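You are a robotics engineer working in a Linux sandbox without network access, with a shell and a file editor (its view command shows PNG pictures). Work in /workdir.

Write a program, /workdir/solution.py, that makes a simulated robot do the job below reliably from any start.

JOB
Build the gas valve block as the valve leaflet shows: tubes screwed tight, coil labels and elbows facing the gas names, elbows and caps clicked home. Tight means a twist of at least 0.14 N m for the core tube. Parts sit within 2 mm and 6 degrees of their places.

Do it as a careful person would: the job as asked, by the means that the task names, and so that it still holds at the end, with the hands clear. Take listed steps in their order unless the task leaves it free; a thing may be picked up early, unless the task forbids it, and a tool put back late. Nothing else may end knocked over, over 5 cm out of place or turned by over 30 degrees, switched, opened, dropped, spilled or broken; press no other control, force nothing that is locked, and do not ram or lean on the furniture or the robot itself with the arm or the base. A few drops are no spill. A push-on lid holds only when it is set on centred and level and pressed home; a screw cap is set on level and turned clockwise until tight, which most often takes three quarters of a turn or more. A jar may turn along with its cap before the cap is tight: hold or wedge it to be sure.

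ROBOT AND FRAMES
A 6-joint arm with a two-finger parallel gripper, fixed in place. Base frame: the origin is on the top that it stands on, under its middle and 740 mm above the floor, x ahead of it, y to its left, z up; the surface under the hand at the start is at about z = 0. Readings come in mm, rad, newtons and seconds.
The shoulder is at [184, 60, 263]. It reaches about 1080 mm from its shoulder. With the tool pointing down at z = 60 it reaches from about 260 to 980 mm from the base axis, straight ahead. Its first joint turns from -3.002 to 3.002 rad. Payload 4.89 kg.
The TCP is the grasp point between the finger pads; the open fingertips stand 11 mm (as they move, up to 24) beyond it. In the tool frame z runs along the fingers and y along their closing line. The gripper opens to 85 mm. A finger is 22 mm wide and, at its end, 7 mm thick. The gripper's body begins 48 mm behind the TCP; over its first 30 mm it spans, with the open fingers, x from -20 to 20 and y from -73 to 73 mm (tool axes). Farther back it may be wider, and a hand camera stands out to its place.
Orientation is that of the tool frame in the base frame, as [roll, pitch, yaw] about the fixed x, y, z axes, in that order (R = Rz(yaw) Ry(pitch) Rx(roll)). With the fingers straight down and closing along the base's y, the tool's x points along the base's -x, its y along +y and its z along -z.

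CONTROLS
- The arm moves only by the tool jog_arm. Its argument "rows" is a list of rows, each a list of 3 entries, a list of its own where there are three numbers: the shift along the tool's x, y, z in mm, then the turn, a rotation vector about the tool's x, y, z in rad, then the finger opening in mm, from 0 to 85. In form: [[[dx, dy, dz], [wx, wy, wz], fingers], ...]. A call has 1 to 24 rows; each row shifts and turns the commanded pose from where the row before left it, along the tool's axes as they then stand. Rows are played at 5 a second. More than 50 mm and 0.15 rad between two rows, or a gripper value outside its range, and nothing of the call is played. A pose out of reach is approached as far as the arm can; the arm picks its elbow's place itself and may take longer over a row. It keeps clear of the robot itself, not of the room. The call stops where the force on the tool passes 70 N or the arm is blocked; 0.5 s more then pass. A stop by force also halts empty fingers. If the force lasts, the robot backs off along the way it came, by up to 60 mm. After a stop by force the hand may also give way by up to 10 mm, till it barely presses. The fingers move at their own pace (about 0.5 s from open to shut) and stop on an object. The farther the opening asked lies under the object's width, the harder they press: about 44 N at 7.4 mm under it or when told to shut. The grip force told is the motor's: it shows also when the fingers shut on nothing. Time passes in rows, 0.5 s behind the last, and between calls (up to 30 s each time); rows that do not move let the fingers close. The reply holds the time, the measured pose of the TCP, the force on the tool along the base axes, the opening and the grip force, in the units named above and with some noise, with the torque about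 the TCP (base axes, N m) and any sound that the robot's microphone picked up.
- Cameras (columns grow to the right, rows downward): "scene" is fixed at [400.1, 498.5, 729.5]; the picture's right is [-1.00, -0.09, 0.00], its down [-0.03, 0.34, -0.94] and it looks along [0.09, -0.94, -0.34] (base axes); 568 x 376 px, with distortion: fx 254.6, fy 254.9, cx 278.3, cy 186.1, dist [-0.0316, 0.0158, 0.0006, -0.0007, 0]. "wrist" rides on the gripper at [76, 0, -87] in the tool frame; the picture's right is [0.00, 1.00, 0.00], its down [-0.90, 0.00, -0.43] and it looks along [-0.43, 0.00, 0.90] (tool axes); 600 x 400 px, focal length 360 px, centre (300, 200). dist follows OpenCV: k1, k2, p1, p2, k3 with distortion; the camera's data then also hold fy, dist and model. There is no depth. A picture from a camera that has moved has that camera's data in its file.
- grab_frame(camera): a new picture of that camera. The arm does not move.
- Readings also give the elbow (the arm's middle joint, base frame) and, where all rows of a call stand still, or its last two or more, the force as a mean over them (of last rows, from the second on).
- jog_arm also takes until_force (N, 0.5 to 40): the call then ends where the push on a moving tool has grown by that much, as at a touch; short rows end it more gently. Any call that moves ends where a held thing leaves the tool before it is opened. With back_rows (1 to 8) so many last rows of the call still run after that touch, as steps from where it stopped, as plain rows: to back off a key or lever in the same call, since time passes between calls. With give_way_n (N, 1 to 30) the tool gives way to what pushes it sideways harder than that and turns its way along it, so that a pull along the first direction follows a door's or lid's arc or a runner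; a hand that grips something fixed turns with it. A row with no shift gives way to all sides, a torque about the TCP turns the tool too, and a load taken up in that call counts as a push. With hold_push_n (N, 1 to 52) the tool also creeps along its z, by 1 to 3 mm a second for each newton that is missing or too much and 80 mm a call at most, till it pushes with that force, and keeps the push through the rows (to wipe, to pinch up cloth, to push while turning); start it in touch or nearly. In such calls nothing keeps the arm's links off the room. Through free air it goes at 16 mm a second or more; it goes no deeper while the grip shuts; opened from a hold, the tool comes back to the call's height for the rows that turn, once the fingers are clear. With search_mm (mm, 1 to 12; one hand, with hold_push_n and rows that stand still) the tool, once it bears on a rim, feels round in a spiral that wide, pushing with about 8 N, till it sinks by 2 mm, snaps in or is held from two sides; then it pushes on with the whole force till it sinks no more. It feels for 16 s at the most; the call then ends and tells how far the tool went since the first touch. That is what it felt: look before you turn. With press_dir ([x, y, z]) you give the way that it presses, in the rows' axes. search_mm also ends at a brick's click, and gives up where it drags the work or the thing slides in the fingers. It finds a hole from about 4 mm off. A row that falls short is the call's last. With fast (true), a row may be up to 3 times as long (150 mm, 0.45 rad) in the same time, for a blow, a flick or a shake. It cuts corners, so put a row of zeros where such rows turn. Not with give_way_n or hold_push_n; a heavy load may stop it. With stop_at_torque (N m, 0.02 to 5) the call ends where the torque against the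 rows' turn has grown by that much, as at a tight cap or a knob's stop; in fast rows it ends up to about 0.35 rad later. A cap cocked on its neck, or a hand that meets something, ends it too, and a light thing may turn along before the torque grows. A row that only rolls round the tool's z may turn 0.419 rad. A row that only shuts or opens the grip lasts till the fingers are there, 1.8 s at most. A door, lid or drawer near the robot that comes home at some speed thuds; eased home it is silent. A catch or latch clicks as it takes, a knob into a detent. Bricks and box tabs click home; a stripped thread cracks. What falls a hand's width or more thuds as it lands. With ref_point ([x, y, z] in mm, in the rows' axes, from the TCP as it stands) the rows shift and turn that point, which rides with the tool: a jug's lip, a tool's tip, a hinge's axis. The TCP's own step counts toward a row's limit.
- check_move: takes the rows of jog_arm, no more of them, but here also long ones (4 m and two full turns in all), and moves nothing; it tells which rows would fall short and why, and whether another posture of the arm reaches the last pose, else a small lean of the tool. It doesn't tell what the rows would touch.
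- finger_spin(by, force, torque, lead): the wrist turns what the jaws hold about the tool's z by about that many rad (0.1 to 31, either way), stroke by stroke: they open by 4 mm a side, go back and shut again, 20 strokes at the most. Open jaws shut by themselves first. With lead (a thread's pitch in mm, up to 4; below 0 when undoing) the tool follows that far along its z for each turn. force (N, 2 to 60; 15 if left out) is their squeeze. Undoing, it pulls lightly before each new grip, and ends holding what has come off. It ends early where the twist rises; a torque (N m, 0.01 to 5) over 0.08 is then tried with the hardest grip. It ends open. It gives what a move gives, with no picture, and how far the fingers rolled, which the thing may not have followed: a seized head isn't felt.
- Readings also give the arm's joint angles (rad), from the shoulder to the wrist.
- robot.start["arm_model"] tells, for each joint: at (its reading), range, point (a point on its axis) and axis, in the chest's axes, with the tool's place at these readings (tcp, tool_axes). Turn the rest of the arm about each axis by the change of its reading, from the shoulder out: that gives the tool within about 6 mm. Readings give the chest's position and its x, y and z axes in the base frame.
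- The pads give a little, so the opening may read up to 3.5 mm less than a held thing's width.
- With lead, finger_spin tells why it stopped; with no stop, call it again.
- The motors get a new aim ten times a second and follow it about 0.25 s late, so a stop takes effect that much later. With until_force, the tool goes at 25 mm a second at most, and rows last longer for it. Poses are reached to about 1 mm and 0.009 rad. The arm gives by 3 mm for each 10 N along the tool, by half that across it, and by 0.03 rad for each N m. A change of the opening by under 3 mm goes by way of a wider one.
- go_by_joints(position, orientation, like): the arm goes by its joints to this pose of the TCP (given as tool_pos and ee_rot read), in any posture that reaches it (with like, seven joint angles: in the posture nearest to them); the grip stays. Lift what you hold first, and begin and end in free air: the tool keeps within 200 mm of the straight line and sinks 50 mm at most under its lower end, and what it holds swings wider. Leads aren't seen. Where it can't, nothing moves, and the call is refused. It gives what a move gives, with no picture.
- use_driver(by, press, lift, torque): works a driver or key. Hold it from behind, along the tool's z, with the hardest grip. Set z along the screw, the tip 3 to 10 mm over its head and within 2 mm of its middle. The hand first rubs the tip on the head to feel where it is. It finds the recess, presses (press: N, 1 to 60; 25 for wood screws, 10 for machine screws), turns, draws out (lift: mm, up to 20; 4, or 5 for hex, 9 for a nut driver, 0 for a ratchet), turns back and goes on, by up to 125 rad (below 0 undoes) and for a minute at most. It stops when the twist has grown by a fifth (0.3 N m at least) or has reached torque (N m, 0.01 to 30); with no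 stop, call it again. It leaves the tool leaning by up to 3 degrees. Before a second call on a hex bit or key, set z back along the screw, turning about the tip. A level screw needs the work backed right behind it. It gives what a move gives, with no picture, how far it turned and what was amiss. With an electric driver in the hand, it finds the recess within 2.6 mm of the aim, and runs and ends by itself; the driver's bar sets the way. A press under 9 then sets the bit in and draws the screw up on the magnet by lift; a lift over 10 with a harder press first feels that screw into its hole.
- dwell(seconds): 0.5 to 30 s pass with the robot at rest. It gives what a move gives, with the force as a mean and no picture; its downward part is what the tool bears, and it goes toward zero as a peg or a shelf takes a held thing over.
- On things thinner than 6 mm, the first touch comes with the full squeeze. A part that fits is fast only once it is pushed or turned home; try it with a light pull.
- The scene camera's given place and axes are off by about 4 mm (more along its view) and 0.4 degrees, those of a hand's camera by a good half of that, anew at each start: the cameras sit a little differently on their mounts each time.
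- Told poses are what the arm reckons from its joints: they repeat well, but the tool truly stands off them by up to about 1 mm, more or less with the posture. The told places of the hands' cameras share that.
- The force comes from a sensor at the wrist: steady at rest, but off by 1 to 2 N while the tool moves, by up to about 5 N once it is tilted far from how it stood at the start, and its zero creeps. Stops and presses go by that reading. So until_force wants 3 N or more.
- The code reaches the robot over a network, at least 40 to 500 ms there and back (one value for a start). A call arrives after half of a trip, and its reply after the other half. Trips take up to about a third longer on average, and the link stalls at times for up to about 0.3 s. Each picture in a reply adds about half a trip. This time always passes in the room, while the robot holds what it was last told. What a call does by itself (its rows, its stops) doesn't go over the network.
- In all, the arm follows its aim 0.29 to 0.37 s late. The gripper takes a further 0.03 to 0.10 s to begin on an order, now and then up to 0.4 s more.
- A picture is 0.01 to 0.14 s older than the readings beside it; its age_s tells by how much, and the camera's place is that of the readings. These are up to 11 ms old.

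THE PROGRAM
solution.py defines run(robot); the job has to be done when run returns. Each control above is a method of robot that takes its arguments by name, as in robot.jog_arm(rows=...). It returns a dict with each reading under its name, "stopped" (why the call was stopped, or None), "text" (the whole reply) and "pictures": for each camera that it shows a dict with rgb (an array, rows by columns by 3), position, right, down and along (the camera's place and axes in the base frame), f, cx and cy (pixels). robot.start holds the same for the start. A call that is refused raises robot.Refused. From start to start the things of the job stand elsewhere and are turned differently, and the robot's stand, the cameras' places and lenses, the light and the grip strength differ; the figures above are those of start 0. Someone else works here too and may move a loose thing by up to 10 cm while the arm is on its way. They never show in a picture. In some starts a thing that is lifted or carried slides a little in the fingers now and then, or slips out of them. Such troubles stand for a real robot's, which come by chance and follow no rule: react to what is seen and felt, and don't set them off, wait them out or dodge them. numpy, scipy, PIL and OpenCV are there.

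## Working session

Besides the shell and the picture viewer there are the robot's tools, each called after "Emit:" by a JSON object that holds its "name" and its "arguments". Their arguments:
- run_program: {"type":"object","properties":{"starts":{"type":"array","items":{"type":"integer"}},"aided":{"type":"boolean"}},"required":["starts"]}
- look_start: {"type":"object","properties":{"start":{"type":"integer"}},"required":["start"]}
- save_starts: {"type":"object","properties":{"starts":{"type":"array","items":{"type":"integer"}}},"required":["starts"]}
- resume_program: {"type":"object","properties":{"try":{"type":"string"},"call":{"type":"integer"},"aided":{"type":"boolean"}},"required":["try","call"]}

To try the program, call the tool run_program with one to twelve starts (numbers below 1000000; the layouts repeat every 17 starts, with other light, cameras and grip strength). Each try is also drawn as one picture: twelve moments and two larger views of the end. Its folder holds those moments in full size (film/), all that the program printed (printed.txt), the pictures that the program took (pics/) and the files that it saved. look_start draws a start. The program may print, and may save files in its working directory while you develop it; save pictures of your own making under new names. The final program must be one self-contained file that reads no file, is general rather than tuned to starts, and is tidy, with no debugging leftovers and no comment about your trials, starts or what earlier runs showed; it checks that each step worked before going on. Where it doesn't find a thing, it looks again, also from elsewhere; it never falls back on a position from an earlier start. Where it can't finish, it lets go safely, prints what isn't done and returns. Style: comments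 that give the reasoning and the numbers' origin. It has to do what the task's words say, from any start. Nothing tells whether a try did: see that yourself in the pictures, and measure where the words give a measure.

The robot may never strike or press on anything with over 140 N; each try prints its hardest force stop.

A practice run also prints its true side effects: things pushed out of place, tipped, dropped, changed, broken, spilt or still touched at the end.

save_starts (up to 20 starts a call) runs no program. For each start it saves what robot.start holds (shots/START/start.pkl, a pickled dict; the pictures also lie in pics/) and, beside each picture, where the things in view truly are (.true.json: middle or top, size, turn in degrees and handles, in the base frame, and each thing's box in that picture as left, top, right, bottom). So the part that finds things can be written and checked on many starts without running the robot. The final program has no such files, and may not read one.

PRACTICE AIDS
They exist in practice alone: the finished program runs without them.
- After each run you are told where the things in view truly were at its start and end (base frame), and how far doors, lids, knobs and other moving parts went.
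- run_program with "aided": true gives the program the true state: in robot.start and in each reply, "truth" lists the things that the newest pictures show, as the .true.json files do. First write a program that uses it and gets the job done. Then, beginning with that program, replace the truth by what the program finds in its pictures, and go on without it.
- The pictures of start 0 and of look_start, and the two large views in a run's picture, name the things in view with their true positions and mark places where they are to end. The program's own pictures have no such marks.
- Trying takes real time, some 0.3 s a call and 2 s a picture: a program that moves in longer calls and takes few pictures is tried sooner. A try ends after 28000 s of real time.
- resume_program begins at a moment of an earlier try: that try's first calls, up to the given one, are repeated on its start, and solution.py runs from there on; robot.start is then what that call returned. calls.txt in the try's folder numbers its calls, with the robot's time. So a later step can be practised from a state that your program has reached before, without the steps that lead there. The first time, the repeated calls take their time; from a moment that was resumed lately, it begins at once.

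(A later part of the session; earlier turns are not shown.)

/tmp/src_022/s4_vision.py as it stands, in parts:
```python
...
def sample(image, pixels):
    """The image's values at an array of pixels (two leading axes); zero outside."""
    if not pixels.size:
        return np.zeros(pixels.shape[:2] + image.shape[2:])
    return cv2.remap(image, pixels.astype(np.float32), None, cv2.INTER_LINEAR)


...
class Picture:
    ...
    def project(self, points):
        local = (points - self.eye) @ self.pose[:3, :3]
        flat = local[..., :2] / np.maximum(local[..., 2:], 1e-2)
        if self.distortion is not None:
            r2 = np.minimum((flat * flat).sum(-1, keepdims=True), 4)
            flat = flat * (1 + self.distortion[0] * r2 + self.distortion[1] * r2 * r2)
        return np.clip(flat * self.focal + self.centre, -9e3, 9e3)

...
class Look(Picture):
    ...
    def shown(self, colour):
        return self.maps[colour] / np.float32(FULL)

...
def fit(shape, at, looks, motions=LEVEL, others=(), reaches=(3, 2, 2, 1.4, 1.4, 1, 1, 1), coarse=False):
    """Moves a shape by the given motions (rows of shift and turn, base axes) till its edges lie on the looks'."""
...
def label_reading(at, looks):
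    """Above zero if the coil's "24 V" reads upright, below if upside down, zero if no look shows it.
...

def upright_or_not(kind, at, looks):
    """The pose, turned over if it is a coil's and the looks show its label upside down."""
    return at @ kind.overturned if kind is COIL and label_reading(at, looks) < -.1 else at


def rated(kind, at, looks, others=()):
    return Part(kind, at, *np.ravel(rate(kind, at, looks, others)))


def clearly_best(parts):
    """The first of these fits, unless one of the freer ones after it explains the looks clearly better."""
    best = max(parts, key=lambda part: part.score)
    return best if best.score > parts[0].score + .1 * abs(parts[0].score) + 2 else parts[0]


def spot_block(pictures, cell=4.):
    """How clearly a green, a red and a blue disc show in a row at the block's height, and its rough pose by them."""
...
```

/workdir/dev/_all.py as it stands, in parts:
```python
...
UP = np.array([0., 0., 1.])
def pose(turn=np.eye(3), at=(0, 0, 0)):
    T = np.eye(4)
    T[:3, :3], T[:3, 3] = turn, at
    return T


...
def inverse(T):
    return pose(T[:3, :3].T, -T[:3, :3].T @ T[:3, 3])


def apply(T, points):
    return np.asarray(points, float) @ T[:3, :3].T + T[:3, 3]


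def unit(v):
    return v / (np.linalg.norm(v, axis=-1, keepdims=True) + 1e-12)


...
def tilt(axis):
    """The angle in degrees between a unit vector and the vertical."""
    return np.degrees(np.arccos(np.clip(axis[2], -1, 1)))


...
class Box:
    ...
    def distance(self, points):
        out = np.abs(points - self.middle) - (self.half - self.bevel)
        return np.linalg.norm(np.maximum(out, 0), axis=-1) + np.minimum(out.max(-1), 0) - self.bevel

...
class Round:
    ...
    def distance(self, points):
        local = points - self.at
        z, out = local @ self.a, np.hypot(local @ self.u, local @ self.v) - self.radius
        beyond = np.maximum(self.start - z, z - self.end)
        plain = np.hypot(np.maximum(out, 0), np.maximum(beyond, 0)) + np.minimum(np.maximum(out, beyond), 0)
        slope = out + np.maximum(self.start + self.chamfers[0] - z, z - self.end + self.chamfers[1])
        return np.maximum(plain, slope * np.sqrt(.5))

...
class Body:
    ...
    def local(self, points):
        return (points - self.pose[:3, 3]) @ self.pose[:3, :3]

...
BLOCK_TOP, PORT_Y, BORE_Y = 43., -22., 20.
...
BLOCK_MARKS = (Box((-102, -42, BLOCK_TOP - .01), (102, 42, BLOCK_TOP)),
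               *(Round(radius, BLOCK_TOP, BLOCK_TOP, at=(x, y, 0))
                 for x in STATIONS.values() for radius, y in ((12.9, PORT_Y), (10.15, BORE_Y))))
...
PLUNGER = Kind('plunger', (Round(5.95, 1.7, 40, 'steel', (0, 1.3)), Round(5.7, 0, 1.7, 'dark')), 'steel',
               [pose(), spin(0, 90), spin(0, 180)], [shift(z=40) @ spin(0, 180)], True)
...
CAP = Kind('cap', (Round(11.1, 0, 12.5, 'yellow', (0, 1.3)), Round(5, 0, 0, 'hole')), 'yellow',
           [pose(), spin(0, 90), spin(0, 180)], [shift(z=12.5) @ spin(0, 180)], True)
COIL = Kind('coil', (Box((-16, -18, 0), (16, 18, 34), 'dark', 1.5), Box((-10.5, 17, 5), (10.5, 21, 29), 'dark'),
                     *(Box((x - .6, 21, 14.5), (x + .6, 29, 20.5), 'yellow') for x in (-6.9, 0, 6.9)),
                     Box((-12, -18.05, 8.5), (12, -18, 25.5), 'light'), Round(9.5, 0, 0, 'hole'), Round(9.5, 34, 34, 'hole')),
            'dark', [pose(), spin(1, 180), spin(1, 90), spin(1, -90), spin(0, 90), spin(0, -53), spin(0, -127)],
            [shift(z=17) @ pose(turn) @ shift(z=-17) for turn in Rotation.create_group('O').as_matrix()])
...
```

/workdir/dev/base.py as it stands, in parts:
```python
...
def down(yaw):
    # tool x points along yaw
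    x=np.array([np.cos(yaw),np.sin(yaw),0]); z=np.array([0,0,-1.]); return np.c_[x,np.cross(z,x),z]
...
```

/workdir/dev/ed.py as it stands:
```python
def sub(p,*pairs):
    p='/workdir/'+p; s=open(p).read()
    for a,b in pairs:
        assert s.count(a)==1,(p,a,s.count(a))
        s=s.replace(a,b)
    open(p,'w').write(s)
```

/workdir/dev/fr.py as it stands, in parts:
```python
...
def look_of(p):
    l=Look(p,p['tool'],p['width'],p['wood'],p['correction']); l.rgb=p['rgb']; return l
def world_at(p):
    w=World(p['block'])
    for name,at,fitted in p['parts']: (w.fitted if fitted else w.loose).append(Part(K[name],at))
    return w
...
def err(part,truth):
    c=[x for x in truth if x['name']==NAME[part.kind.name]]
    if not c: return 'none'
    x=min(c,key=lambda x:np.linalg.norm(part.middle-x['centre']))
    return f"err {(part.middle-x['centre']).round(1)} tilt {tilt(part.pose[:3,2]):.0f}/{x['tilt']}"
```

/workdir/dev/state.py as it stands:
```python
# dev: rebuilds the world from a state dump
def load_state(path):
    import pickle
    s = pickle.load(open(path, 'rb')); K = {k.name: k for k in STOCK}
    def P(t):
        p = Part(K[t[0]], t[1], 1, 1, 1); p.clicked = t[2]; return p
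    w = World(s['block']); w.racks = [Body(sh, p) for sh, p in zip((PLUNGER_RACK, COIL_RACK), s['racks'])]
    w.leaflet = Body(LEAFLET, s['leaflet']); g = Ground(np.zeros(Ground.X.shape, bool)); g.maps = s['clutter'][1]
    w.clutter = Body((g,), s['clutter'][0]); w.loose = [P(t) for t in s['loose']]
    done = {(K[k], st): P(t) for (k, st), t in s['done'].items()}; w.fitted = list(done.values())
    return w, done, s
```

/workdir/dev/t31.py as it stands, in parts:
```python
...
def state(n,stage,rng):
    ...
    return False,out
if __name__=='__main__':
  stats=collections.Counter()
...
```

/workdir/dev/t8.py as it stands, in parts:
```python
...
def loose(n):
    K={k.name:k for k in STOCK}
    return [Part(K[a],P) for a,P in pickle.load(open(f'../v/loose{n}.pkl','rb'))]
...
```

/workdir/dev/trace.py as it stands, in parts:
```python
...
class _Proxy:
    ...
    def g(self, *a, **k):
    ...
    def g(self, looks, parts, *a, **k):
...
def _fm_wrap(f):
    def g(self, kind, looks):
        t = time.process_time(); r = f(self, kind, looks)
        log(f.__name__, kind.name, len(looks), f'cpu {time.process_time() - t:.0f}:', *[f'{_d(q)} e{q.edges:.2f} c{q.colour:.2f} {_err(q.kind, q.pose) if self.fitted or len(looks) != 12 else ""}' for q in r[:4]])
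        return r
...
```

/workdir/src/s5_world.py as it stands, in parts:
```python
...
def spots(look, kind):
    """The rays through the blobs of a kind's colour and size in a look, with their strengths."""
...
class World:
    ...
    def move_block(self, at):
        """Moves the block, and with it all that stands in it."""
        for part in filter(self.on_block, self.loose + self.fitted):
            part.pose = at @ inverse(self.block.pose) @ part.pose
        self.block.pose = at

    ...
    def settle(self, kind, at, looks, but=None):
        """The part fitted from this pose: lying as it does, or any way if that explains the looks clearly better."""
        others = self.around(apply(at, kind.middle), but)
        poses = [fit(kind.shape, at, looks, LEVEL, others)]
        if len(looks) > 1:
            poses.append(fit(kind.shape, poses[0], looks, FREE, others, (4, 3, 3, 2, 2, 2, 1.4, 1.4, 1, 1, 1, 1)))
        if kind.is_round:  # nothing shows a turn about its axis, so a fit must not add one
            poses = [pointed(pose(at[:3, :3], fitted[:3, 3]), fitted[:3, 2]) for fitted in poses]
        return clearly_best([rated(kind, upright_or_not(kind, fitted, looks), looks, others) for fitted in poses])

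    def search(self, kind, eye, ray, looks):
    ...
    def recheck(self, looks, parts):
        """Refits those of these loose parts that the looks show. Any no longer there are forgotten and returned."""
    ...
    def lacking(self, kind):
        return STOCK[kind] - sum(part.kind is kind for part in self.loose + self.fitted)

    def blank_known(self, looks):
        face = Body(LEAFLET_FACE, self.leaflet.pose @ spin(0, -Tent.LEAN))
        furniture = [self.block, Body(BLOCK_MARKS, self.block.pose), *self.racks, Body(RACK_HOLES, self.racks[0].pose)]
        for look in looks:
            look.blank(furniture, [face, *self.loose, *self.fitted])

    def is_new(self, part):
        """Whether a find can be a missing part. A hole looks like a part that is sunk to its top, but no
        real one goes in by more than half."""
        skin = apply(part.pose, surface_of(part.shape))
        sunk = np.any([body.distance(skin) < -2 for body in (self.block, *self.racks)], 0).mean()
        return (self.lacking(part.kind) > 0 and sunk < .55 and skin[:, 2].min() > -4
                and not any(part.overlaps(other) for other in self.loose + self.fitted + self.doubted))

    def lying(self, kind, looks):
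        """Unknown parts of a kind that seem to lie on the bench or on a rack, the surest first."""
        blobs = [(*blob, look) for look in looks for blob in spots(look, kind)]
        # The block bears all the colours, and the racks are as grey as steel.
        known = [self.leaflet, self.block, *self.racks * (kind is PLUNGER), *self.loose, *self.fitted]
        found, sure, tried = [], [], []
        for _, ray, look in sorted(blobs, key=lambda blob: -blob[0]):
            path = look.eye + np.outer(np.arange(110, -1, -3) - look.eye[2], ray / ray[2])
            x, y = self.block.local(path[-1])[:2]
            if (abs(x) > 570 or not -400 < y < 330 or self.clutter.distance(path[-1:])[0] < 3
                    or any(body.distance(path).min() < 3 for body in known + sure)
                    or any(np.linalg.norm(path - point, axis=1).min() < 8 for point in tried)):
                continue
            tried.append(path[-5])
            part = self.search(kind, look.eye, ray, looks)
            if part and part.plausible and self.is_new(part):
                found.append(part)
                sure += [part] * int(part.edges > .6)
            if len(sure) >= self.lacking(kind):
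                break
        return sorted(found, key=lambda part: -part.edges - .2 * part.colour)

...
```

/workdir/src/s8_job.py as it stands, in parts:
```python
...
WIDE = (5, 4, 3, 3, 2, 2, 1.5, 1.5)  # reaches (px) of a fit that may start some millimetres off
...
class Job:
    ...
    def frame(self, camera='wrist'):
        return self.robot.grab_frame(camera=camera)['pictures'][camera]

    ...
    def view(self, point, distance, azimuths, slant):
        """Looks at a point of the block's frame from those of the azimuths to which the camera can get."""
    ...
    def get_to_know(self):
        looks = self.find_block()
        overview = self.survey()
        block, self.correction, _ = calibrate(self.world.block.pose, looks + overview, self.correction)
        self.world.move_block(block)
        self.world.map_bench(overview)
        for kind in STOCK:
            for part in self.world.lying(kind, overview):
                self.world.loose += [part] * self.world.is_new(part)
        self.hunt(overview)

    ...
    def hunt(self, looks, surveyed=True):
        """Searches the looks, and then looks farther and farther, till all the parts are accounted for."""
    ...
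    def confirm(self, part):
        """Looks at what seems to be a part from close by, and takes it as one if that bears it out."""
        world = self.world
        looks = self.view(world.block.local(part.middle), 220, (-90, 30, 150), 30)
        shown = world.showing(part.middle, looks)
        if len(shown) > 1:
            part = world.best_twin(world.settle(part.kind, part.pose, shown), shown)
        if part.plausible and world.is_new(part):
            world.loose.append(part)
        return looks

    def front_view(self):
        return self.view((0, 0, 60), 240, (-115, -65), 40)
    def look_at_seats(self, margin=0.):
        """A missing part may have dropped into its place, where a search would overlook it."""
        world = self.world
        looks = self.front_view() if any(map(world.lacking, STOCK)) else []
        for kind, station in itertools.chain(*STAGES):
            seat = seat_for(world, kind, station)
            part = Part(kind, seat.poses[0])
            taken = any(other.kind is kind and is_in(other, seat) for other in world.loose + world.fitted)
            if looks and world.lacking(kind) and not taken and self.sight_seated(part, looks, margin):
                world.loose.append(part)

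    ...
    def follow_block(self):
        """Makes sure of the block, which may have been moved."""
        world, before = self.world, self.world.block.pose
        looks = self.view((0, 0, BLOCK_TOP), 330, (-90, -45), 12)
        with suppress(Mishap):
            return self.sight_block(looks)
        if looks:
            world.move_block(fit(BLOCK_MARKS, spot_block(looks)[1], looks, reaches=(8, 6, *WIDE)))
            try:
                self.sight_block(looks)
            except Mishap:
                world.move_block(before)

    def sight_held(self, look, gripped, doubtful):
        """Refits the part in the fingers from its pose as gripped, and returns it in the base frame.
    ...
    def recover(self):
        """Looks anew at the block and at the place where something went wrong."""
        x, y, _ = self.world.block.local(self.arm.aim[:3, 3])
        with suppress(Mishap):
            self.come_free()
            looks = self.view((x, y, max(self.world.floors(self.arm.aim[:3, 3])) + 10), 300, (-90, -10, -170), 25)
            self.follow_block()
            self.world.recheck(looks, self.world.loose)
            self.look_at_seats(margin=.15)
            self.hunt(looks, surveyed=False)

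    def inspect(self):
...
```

View /workdir/v/a.png

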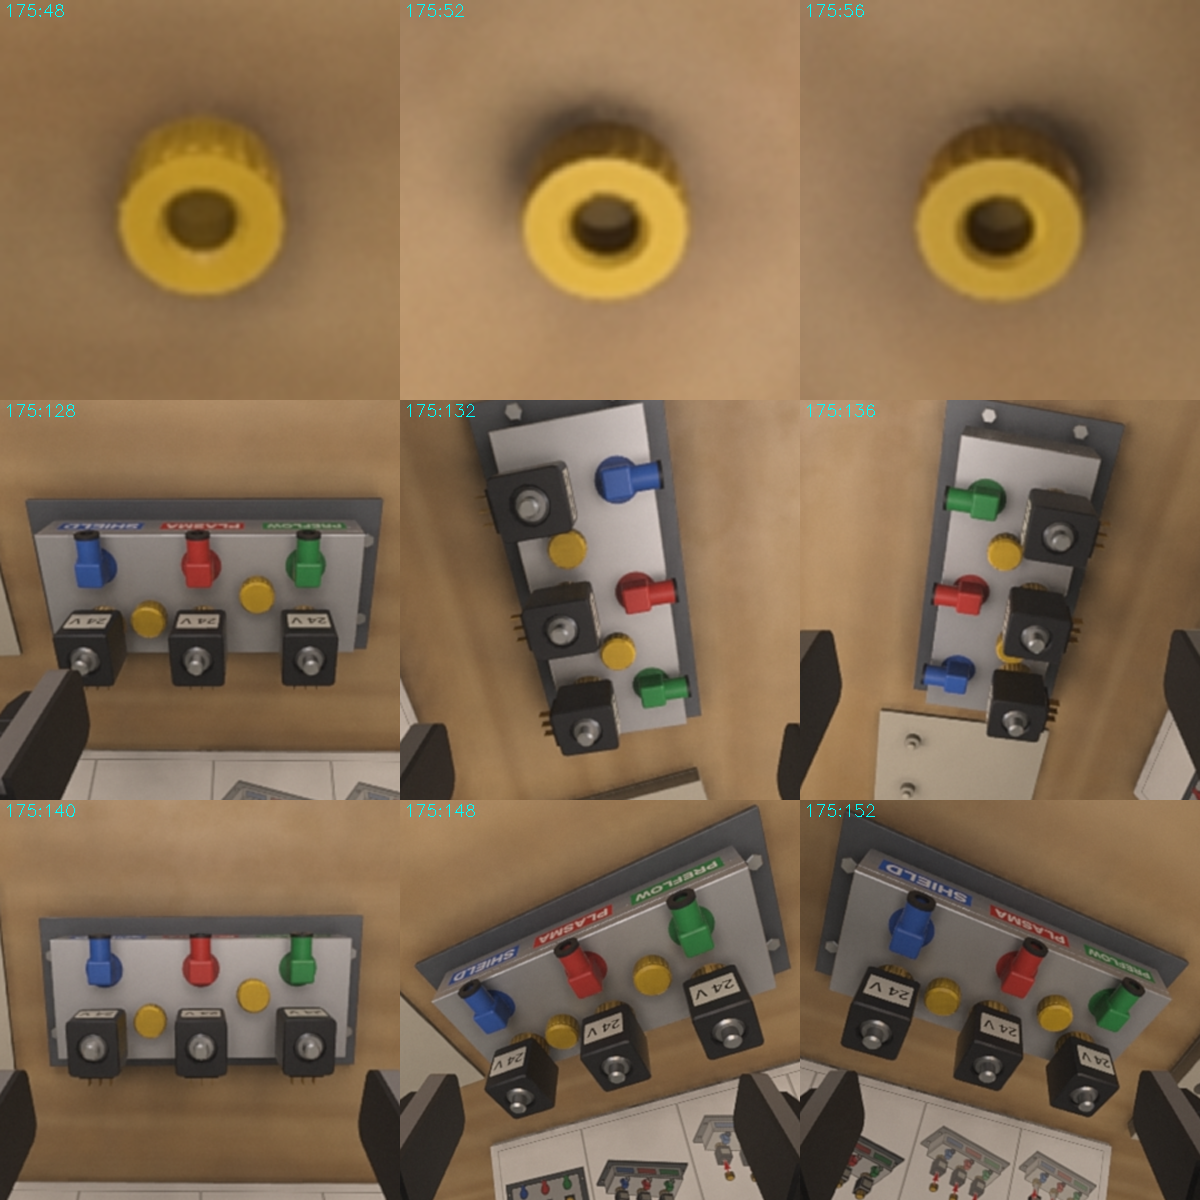

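```bash
cd /workdir/dev && python - <<'EOF'
from ed import sub
sub('src/s4_vision.py',
('''def upright_or_not(kind, at, looks):
    """The pose, turned over if it is a coil's and the looks show its label upside down."""
    return at @ kind.overturned if kind is COIL and label_reading(at, looks) < -.1 else at
''','''def hole_reading(at, looks):
    """Above zero if the cap's hole is in its underside, below if in its top, zero if no look shows either.

    The hole is darker than the face around it by 0.6 or more (as a logarithm), a plain middle not at all."""
    angles = np.radians(np.arange(0, 360, 30))
    circle, reading = np.c_[np.cos(angles), np.sin(angles), 0 * angles], 0.
    for look, (side, z) in itertools.product(looks, ((-1, 0), (1, CAP.shape[0].end))):
        middle, face = (look.project(apply(at, radius * circle + z * UP))[None] for radius in (2, 8))
        if side * unit(apply(inverse(at), look.eye) - z * UP)[2] > .3 and sample(look.shown('yellow'), face).mean() > .7:
            level = np.float32(look.tones[..., 0])
            reading -= side * np.clip((sample(level, face) - sample(level, middle)).mean() - .3, -.3, .3)
    return reading


def upright_or_not(kind, at, looks):
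    """The pose, turned over if the looks show a coil's label or a cap's hole the wrong way up."""
    reading = {COIL: label_reading, CAP: hole_reading}.get(kind)
    return at @ kind.overturned if reading and reading(at, looks) < -.1 else at
'''))
sub('src/s5_world.py',
('''        """The part fitted from this pose: lying as it does, or any way if that explains the looks clearly better."""
''','''        """The part fitted from this pose. One that rests on a level top stays so, unless another attitude
        explains the looks clearly better."""
'''),
('''        return clearly_best([rated(kind, upright_or_not(kind, fitted, looks), looks, others) for fitted in poses])
''','''        if all(abs(tilt(rest[:3, 2]) - tilt(at[:3, 2])) > 2 for rest in kind.rests):
            poses.reverse()
        return clearly_best([rated(kind, upright_or_not(kind, fitted, looks), looks, others) for fitted in poses])
'''),
('''        """Whether a find can be a missing part. A hole looks like a part that is sunk to its top, but no
        real one goes in by more than half."""
''','''        """Whether a find can be a missing part, and not one of another job's. A hole looks like a part
        that is sunk to its top, but no real one goes in by more than half."""
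'''),
('''        return (self.lacking(part.kind) > 0 and sunk < .55 and skin[:, 2].min() > -4
''','''        return (self.lacking(part.kind) > 0 and sunk < .55 and skin[:, 2].min() > -4 and self.clutter.distance(skin).max() > 0
'''),
('''    def lying(self, kind, looks):
        """Unknown parts of a kind that seem to lie on the bench or on a rack, the surest first."""
        blobs = [(*blob, look) for look in looks for blob in spots(look, kind)]
        # The block bears all the colours, and the racks are as grey as steel.
        known = [self.leaflet, self.block, *self.racks * (kind is PLUNGER), *self.loose, *self.fitted]
''','''    def lying(self, kind, looks, on_block=True):
        """Unknown parts of a kind that seem to rest on a level top, the surest first."""
        blobs = [(*blob, look) for look in looks for blob in spots(look, kind)]
        # The block and the racks are as grey as steel, so a plunger makes no blob on them.
        known = [self.leaflet, *self.loose, *self.fitted]
        known += [self.block, *self.racks] if kind is PLUNGER else [] if on_block else [self.block]
'''))
sub('src/s8_job.py',
('self.world.lying(kind, overview):','self.world.lying(kind, overview, on_block=False):'),
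('''        """A missing part may have dropped into its place, where a search would overlook it."""
''','''        """A missing part may have dropped into its place, where a search would overlook it. Returns the looks."""
'''),
('''                world.loose.append(part)

    def sight_block''','''                world.loose.append(part)
        return looks

    def sight_block'''),
('''        """Makes sure of the block, which may have been moved."""
        world, before = self.world, self.world.block.pose
        looks = self.view((0, 0, BLOCK_TOP), 330, (-90, -45), 12)
        with suppress(Mishap):
            return self.sight_block(looks)
        if looks:
            world.move_block(fit(BLOCK_MARKS, spot_block(looks)[1], looks, reaches=(8, 6, *WIDE)))
            try:
                self.sight_block(looks)
            except Mishap:
                world.move_block(before)
''','''        """Makes sure of the block, which may have been moved. Returns the looks."""
        world, before = self.world, self.world.block.pose
        looks = self.view((0, 0, BLOCK_TOP), 330, (-90, -45), 12)
        for moved in (False, True) if looks else ():
            if moved:
                world.move_block(fit(BLOCK_MARKS, spot_block(looks)[1], looks, reaches=(8, 6, *WIDE)))
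            with suppress(Mishap):
                self.sight_block(looks)
                return looks
        world.move_block(before)
        return looks
'''),
('''            self.follow_block()
            self.world.recheck(looks, self.world.loose)
            self.look_at_seats(margin=.15)
            self.hunt(looks, surveyed=False)
''','''            from_above = self.follow_block()
            self.world.recheck(looks, self.world.loose)
            self.hunt(looks + from_above + self.look_at_seats(margin=.15), surveyed=False)
'''),
('''        except Mishap:
            return self.follow_block()
''','''        except Mishap:
            self.follow_block()
            return
'''))
sub('dev/trace.py',('''    def g(self, kind, looks):
        t = time.process_time(); r = f(self, kind, looks)''','''    def g(self, kind, looks, **k):
        t = time.process_time(); r = f(self, kind, looks, **k)'''))
EOF
cat > t32.py <<'EOF'
# replay a hunt: t32.py RUN state_glob frame_for_world frames kind
from fr import *
exec(open('/workdir/dev/state.py').read())
def setup(run,st,nw):
    w,done,s=load_state(glob.glob(f'/workdir/runs/{st}')[0]); ww=world_at(frame(run,nw)); w.loose,w.fitted,w.block=ww.loose,ww.fitted,ww.block
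    return w
def show(w,q,T): print('   ',w.block.local(q.middle).round(),f't{tilt(q.pose[:3,2]):.0f} s{q.score:.0f} e{q.edges:.2f} c{q.colour:.2f}',err(q,T))
def replay(w,run,ns,kind):
    fs=[frame(run,n) for n in ns]; L=[look_of(f) for f in fs]; w.blank_known(L); T=[x for f in fs for x in f['truth']]
    for f in (w.lying,w.fallen):
        t=time.time(); r=f(kind,L); print(f.__name__,kind.name,ns,f'{time.time()-t:.0f}s')
        for q in r[:4]: show(w,q,T)
if __name__=='__main__':
    R='025_start175'; S='023_start175/st/*cap*'
    replay(setup(R,S,44),R,(20,24,28,32,36,40,44),CAP)
    replay(setup(R,S,98),R,(74,78,82,86,90,94,98),CAP)
    replay(setup(R,S,152),R,(128,132,136,140,144,148,152),CAP)
    R='023_start164'; S='023_start164/st/*plunger*'
    replay(setup(R,S,127),R,(103,107,111,115,119,123,127),PLUNGER)
EOF
export OMP_NUM_THREADS=1; python t32.py; grep -A28 "INJECT red elbow" ../runs/023_start170/log.txt | grep -E "grab" | tr '\n' ' '
```

```text
lying cap (20, 24, 28, 32, 36, 40, 44) 0s
    [  46. -285.    6.] t180 s99 e0.93 c0.95 err [-0.6  0.7  0.3] tilt 180/180
fallen cap (20, 24, 28, 32, 36, 40, 44) 6s
    [  46. -284.    5.] t166 s96 e0.91 c0.94 err [ 0.1 -0.1 -0.9] tilt 166/180
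lying cap (74, 78, 82, 86, 90, 94, 98) 0s
    [35. 13. 49.] t0 s64 e0.94 c0.76 err [-1.2 -0.1  0.2] tilt 0/0
fallen cap (74, 78, 82, 86, 90, 94, 98) 2s
    [34. 14. 48.] t30 s72 e0.90 c0.88 err [-0.1 -0.4 -1.1] tilt 30/0
lying cap (128, 132, 136, 140, 144, 148, 152) 0s
    [-36.  -4.  49.] t0 s90 e0.91 c0.78 err [-0.3 -0.4  0.2] tilt 0/0
fallen cap (128, 132, 136, 140, 144, 148, 152) 4s
    [-36.  -3.  47.] t24 s82 e0.91 c0.86 err [ 0.5 -1.1 -1.8] tilt 24/0
    [-58.  -7.  97.] t12 s10 e0.67 c0.51 err [13.7 17.2 48.1] tilt 12/0
lying plunger (103, 107, 111, 115, 119, 123, 127) 1s
fallen plunger (103, 107, 111, 115, 119, 123, 127) 12s
      #297 grab wrist       #301 grab wrist       #305 grab wrist         #309 grab wrist         #313 grab wrist           #317 grab wrist 
```

```bash
cd /workdir; ls; wc -l src/*; ls dev; ls runs | tail -30; df -h /workdir | tail -1
```

```text
dev
pics
runs
shots
solution.py
src
start0
v
   145 src/s1_geom.py
   182 src/s2_shapes.py
    87 src/s3_things.py
   355 src/s4_vision.py
   262 src/s5_world.py
   478 src/s6_plan.py
   112 src/s7_arm.py
   483 src/s8_job.py
  2104 total
_all.py
a.py
base.py
build.py
cl.sh
ed.py
exp.py
fake.py
fb.py
fit0.py
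fr.py
g1.py
h7.npy
inject.py
k.py
lay.py
lg.sh
m1.py
m2.py
m3.py
m4.py
m5.py
mont.py
resume.py
self_exp.py
selfan.py
show.py
state.py
survey_exp.py
sv.py
t1.py
t10.py
t11.py
t12.py
t13.py
t14.py
t15.py
t16.py
t17.py
t18.py
t19.py
t2.py
t20.py
t21.py
t22.py
t23.py
t24.py
t25.py
t26.py
t27.py
t28.py
t29.py
t3.py
t30.py
t31.py
t32.py
t4.py
t5.py
t6.py
t7.py
t8.py
t9.py
trace.py
vw.py
016_start134
016_start135
016_start137
016_start139
016_start142
017_start131
018_start131
019_start131
020_start145
020_start146
020_start147
020_start150
020_start152
020_start153
020_start157
020_start159
021_start160
021_start161
022_start160
022_start161
023_start164
023_start170
023_start171
023_start172
023_start173
023_start174
023_start175
023_start176
024_start175
025_start175
/dev/vda        252G  5.7G   76G   8% /
```

```bash
cd /workdir; cat src/s5_world.py
```

```text
# ---------------------------------------------------------------------------------------------
# What the robot knows of the bench, and how it finds it in pictures
# ---------------------------------------------------------------------------------------------

def bench_cover(block, looks, height):
    """A plan of what is not wood (+0.5), wood (-0.5) or unseen (0) at a height.

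    On the bench itself one look that shows wood is proof enough; higher up the looks are averaged."""
    points = Ground.points(block, height)
    pixels = [look.project(points) for look in looks]
    seen = np.array([sample(look.clear.astype(np.float32), p) > .99 for look, p in zip(looks, pixels)])
    wood = np.array([sample(look.shown('wood'), p) for look, p in zip(looks, pixels)]) * seen
    return np.float32((.5 - (wood.sum(0) / seen.sum(0).clip(1) if height else wood.max(0))) * seen.any(0))


def find_rectangle(cover, size, low, high):
    """The pose in the plan of the rectangle, with its middle between low and high, that stands out best."""
    best = (-np.inf, None)
    for yaw in np.arange(-30, 31, 1.5):
        points = Ground.points(spin(2, yaw))[..., :2]
        turned = sample(cover, (points - Ground.low[:2]) / Ground.CELL)
        inner, whole, outer = (cv2.boxFilter(turned, -1, [int((side + band) / Ground.CELL) | 1 for side in size],
                                             normalize=False) for band in (-16, 0, 16))
        score = (2 * whole - inner - outer) * ((points > low) & (points < high)).all(2)
        i = np.unravel_index(score.argmax(), score.shape)
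        if score[i] > best[0]:
            best = (score[i], spin(2, yaw) @ shift(Ground.X[i], Ground.Y[i]))
    return best[1]


def spots(look, kind):
    """The rays through the blobs of a kind's colour and size in a look, with their strengths."""
    size = (7 if kind is COIL else 3.5) * look.focal[0] / look.eye[2] / 2
    shown = cv2.resize(look.shown(kind.colour), None, fx=.5, fy=.5, interpolation=cv2.INTER_AREA)
    response = blur(shown, size) - .7 * blur(shown, 4 * size)
    peaks = (response == ndimage.maximum_filter(response, int(6 * size))) & (response > (.15 if kind is PLUNGER else .35))
    rows, columns = np.nonzero(peaks)
    flat = (2 * np.c_[columns, rows] + .5 - look.centre) / look.focal
    return zip(response[rows, columns], unit(np.c_[flat, np.ones(len(flat))] @ look.pose[:3, :3].T))


def all_turns(kind):
    """Turns that cover all the ways a part could be turned, about 11 degrees apart if it is round and else 20."""
    count = 340 if kind.is_round else 100
    ways = [spin(2, 137.5 * k) @ spin(1, np.degrees(np.arccos(1 - (2 * k + 1) / count))) for k in range(count)]
    return [way @ spin(2, roll) for way in ways for roll in range(0, 360, 360 if kind.is_round else 20)]


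LEVEL_SHIFTS = np.array(list(itertools.product(np.arange(-8, 9, 2.), np.arange(-8, 9, 2.), [0])))
FREE_SHIFTS = np.array(list(itertools.product(np.arange(-10, 11, 2.5), repeat=3)))


class World:
    def __init__(self, block):
        self.block = Body(BLOCK, block)
        self.racks, self.loose, self.fitted, self.doubted = [], [], [], []
        # Till it has been surveyed, all that may stand on the bench is one lump, with the leaflets behind it.
        self.wall = Body((Box((-2000, 370, 0), (2000, 900, 2000)), Box((-1100, 150, 0), (-680, 400, 500))), block)
        self.clutter = Body((Box((-600, -320, 0), (1200, 250, 100)),), block)
        self.leaflet = Body((Tent(-320, 1000),), block @ shift(y=130))

    def bodies(self, but=None):
        return [body for body in (self.block, self.wall, self.leaflet, self.clutter, *self.racks, *self.loose, *self.fitted)
                if body is not but]

    def around(self, point, but=None, within=70):
        """The things near a point; by default those that may hide some of a part there."""
        return [body for body in (self.block, *self.racks, *self.loose, *self.fitted)
                if body is not but and body.hull.distance(body.local(point)) < within]

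    def on_block(self, part):
        return (np.abs(self.block.local(part.middle)[:2]) < BLOCK[0].half[:2]).all()

    def move_block(self, at):
        """Moves the block, and with it all that stands in it."""
        for part in filter(self.on_block, self.loose + self.fitted):
            part.pose = at @ inverse(self.block.pose) @ part.pose
        self.block.pose = at

    def map_bench(self, looks):
        """Finds the racks beside the block, the leaflet behind it, and what else covers the bench."""
        block = self.block.pose
        covers = {height: bench_cover(block, looks, height) for height in (0, 5, 19)}
        self.racks = []
        for shape, low, high in ((PLUNGER_RACK, (-450, -200), (-150, 200)), (COIL_RACK, (150, -200), (420, 200))):
            at = block @ find_rectangle(covers[shape[0].high[2]], 2 * shape[0].half[:2], low, high)
            self.racks.append(Body(shape, fit(shape[:1], at, [look for look in looks if apart(look.pose, at) < 550])))
        foot = block @ find_rectangle(covers[0], (420, 190), (-250, 150), (250, 400)) @ shift(y=-95)
        face = fit(LEAFLET_FACE, foot @ spin(0, -Tent.LEAN), [look for look in looks if apart(look.pose, foot) < 550])
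        self.leaflet = Body(LEAFLET, face @ spin(0, Tent.LEAN) @ shift(y=-2))
        points = Ground.points(block, 1.)
        covered = ndimage.binary_closing(covers[0] > .1, iterations=6) | (covers[0] == 0) & (Ground.Y > 150)
        for body in (self.block, self.leaflet, *self.racks):
            covered &= body.hull.distance(body.local(points)) > 10
        # No part is 60 mm across, so what is wider than that is something else.
        covered = cv2.morphologyEx(covered.astype(np.uint8), cv2.MORPH_OPEN, np.ones((30, 30), np.uint8)) > 0
        self.clutter = Body((Ground(covered),), block)

    def in_sight(self, point, eye):
        ray = point + np.outer(np.arange(25, np.linalg.norm(eye - point), 8), unit(eye - point))
        return not any(body.holds(ray).any() for body in (STAND, self.block, self.leaflet))

    def showing(self, point, looks, most=4):
        """The nearest of the looks that show a point."""
        star = point + 10 * np.r_[np.eye(3), -np.eye(3)]
        clear = [look for look in looks if look.clear.ravel()[look.index(look.project(star))].all()
                 and self.in_sight(point, look.eye)]
        return sorted(clear, key=lambda look: np.linalg.norm(look.eye - point))[:most]

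    def floors(self, point):
        """The heights of the level tops on which a part at this place could stand; on the plunger rack
        also that of a tube's foot in one of its holes."""
        heights, lowest = [0.], 0.
        for body in (self.block, *self.racks):
            for top in (solid for solid in body.shape if isinstance(solid, Box)):
                beyond = (np.abs(body.local(point) - top.middle) - top.half)[:2].max()
                heights += [top.high[2]] * int(beyond < 8)
                lowest = max(lowest, top.high[2] * (beyond < -8))
        return [height for height in heights if height >= lowest] + [19 - 6.8] * int(lowest == 19)

    def settle(self, kind, at, looks, but=None):
        """The part fitted from this pose. One that rests on a level top stays so, unless another attitude
        explains the looks clearly better."""
        others = self.around(apply(at, kind.middle), but)
        poses = [fit(kind.shape, at, looks, LEVEL, others)]
        if len(looks) > 1:
            poses.append(fit(kind.shape, poses[0], looks, FREE, others, (4, 3, 3, 2, 2, 2, 1.4, 1.4, 1, 1, 1, 1)))
        if kind.is_round:  # nothing shows a turn about its axis, so a fit must not add one
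            poses = [pointed(pose(at[:3, :3], fitted[:3, 3]), fitted[:3, 2]) for fitted in poses]
        if all(abs(tilt(rest[:3, 2]) - tilt(at[:3, 2])) > 2 for rest in kind.rests):
            poses.reverse()
        return clearly_best([rated(kind, upright_or_not(kind, fitted, looks), looks, others) for fitted in poses])

    def search(self, kind, eye, ray, looks):
        """The best of all the ways in which a part of this kind could lie on a ray."""
        def point_at(height):
            return eye + ray * (height - eye[2]) / ray[2]

        floors = [floor for floor in (0, 5, 8, 19 - 6.8, 19, BLOCK_TOP) if floor in self.floors(point_at(floor + 12))]
        views = self.showing(point_at(min(floors) + 15), looks) if floors else []
        tries = []
        for rest, floor in itertools.product(kind.rests, floors if views else ()):
            x, y, _ = point_at(floor + apply(rest, kind.middle)[2])
            poses = [shift(x, y, floor) @ spin(2, yaw) @ rest
                     for yaw in range(0, 360, 360 if kind.is_round and abs(rest[2, 2]) > .99 else 15)]
            scores = np.array([rate(kind, at, views[:3], (), LEVEL_SHIFTS, True)[0] for at in poses])
            best = scores.max(1)
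            tries += [(best[k], shift(*LEVEL_SHIFTS[scores[k].argmax()]) @ poses[k])
                      for k in np.nonzero((best >= np.roll(best, 1)) & (best >= np.roll(best, -1)))[0]]
        tries = sorted(tries, key=lambda entry: -entry[0])[:10]
        poses = [fit(kind.shape, at, views, reaches=(3, 2, 2, 1.4), coarse=True)
                 for score, at in tries if score > .6 * tries[0][0] + 3]
        return self.best_twin(self.best_of(kind, poses, views), views) if poses else None

    def search_freely(self, kind, point, looks):
        """The best of all the ways in which a part of this kind could lean or hang near a point."""
        views = self.showing(point, looks)
        poses = [shift(*point) @ turn @ shift(*-kind.middle) for turn in all_turns(kind)]
        scores = [rate(kind, at, views[:3], (), FREE_SHIFTS, True)[0] for at in poses]
        tries = sorted(zip(scores, poses), key=lambda entry: -entry[0].max())[:12]
        poses = [fit(kind.shape, shift(*FREE_SHIFTS[score.argmax()]) @ at, views, FREE, coarse=True) for score, at in tries]
        return self.best_twin(self.best_of(kind, poses, views), views)

    def best_of(self, kind, poses, looks, but=None):
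        # Only its label shows that a coil stands on its head, and a plunger's steel top may mirror something dark.
        # So both count as upright here; they are checked again in the block.
        poses = [at @ kind.overturned if kind in (COIL, PLUNGER) and at[2, 2] < -.9 else at for at in poses]
        poses = sorted(poses, key=lambda at: -rate(kind, at, looks)[0][0])[:3]
        # Parts are laid out standing, so the other ways of lying need a little more proof.
        return max((self.settle(kind, at, looks, but) for at in poses),
                   key=lambda part: part.score * (1.04 if part.pose[2, 2] > .9 else 1))

    def best_twin(self, part, looks, but=None):
        return self.best_of(part.kind, [part.pose] + [part.pose @ twin for twin in part.kind.twins], looks, but)

    def recheck(self, looks, parts):
        """Refits those of these loose parts that the looks show. Any no longer there are forgotten and returned."""
        gone = []
        for part in list(parts):
            views = [look for look in self.showing(part.middle, looks)
                     if unhidden(self.around(part.middle, part), part.middle[None], look.eye)[0]]
            if not views:
                continue
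            seen = self.settle(part.kind, part.pose, views, part)
            # Where a part has gone, a fit finds a fifth of its edges at the most.
            if seen.edges > .38 and seen.colour > .1 and np.linalg.norm(seen.middle - part.middle) < 6:
                part.pose = clearly_best([seen, self.best_twin(seen, views, part)]).pose
            else:
                self.loose.remove(part)
                gone.append(part)
        return gone

    def miss(self, part):
        """Notes a failure to get hold of a part. After three it may have been a trick of the light."""
        part.misses += 1
        if part.misses == 3:
            self.loose.remove(part)
            self.doubted.append(part)

    def lacking(self, kind):
        return STOCK[kind] - sum(part.kind is kind for part in self.loose + self.fitted)

    def blank_known(self, looks):
        face = Body(LEAFLET_FACE, self.leaflet.pose @ spin(0, -Tent.LEAN))
        furniture = [self.block, Body(BLOCK_MARKS, self.block.pose), *self.racks, Body(RACK_HOLES, self.racks[0].pose)]
        for look in looks:
            look.blank(furniture, [face, *self.loose, *self.fitted])

    def is_new(self, part):
        """Whether a find can be a missing part, and not one of another job's. A hole looks like a part
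        that is sunk to its top, but no real one goes in by more than half."""
        skin = apply(part.pose, surface_of(part.shape))
        sunk = np.any([body.distance(skin) < -2 for body in (self.block, *self.racks)], 0).mean()
        return (self.lacking(part.kind) > 0 and sunk < .55 and skin[:, 2].min() > -4 and self.clutter.distance(skin).max() > 0
                and not any(part.overlaps(other) for other in self.loose + self.fitted + self.doubted))

    def lying(self, kind, looks, on_block=True):
        """Unknown parts of a kind that seem to rest on a level top, the surest first."""
        blobs = [(*blob, look) for look in looks for blob in spots(look, kind)]
        # The block and the racks are as grey as steel, so a plunger makes no blob on them.
        known = [self.leaflet, *self.loose, *self.fitted]
        known += [self.block, *self.racks] if kind is PLUNGER else [] if on_block else [self.block]
        found, sure, tried = [], [], []
        for _, ray, look in sorted(blobs, key=lambda blob: -blob[0]):
            path = look.eye + np.outer(np.arange(110, -1, -3) - look.eye[2], ray / ray[2])
            x, y = self.block.local(path[-1])[:2]
            if (abs(x) > 570 or not -400 < y < 330 or self.clutter.distance(path[-1:])[0] < 3
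                    or any(body.distance(path).min() < 3 for body in known + sure)
                    or any(np.linalg.norm(path - point, axis=1).min() < 8 for point in tried)):
                continue
            tried.append(path[-5])
            part = self.search(kind, look.eye, ray, looks)
            if part and part.plausible and self.is_new(part):
                found.append(part)
                sure += [part] * int(part.edges > .6)
            if len(sure) >= self.lacking(kind):
                break
        return sorted(found, key=lambda part: -part.edges - .2 * part.colour)

    def likely_places(self, kind, looks):
        """Points over the bench where the looks agree on edges and on the kind's colour, the likeliest first."""
        grid = np.stack(np.meshgrid(np.arange(-570, 570, 5.), np.arange(-400, 330, 5.), np.arange(5, 106, 5.)), -1)
        points = apply(self.block.pose, grid.reshape(len(grid), -1, 3))
        shown, seen = np.zeros(points.shape[:2]), 1
        for look in looks:
            size = 5 * look.focal[0] / look.eye[2]
            edges = np.linalg.norm(look.directions[1] / np.float32(FULL), axis=1).reshape(look.clear.shape)
            sign = np.sqrt(blur(look.shown(kind.colour), size) * blur(edges, size))
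            votes = sample(np.dstack([sign, blur(np.float32(look.counted), size)]), look.project(points))
            shown, seen = shown + votes[..., 0], seen + votes[..., 1]
        likely = (shown / seen).reshape(grid.shape[:3])
        peaks = (likely == ndimage.maximum_filter(likely, 5)) & (likely > .15)
        points = apply(self.block.pose, grid[peaks][np.argsort(-likely[peaks])])
        return points[np.min([body.distance(points) for body in (STAND, *self.bodies())], 0) > -5]

    def fallen(self, kind, looks):
        """Unknown parts of a kind in any attitude, on or against anything, the surest first."""
        shown = (point for point in self.likely_places(kind, looks) if len(self.showing(point, looks)) > 1)
        found = [self.search_freely(kind, point, looks) for point in itertools.islice(shown, 12 if kind.is_round else 4)]
        # These get a closer look, so less is asked of them here.
        return sorted((part for part in found if part.edges > .45 and part.colour > .1 and self.is_new(part)),
                      key=lambda part: -part.edges)
```

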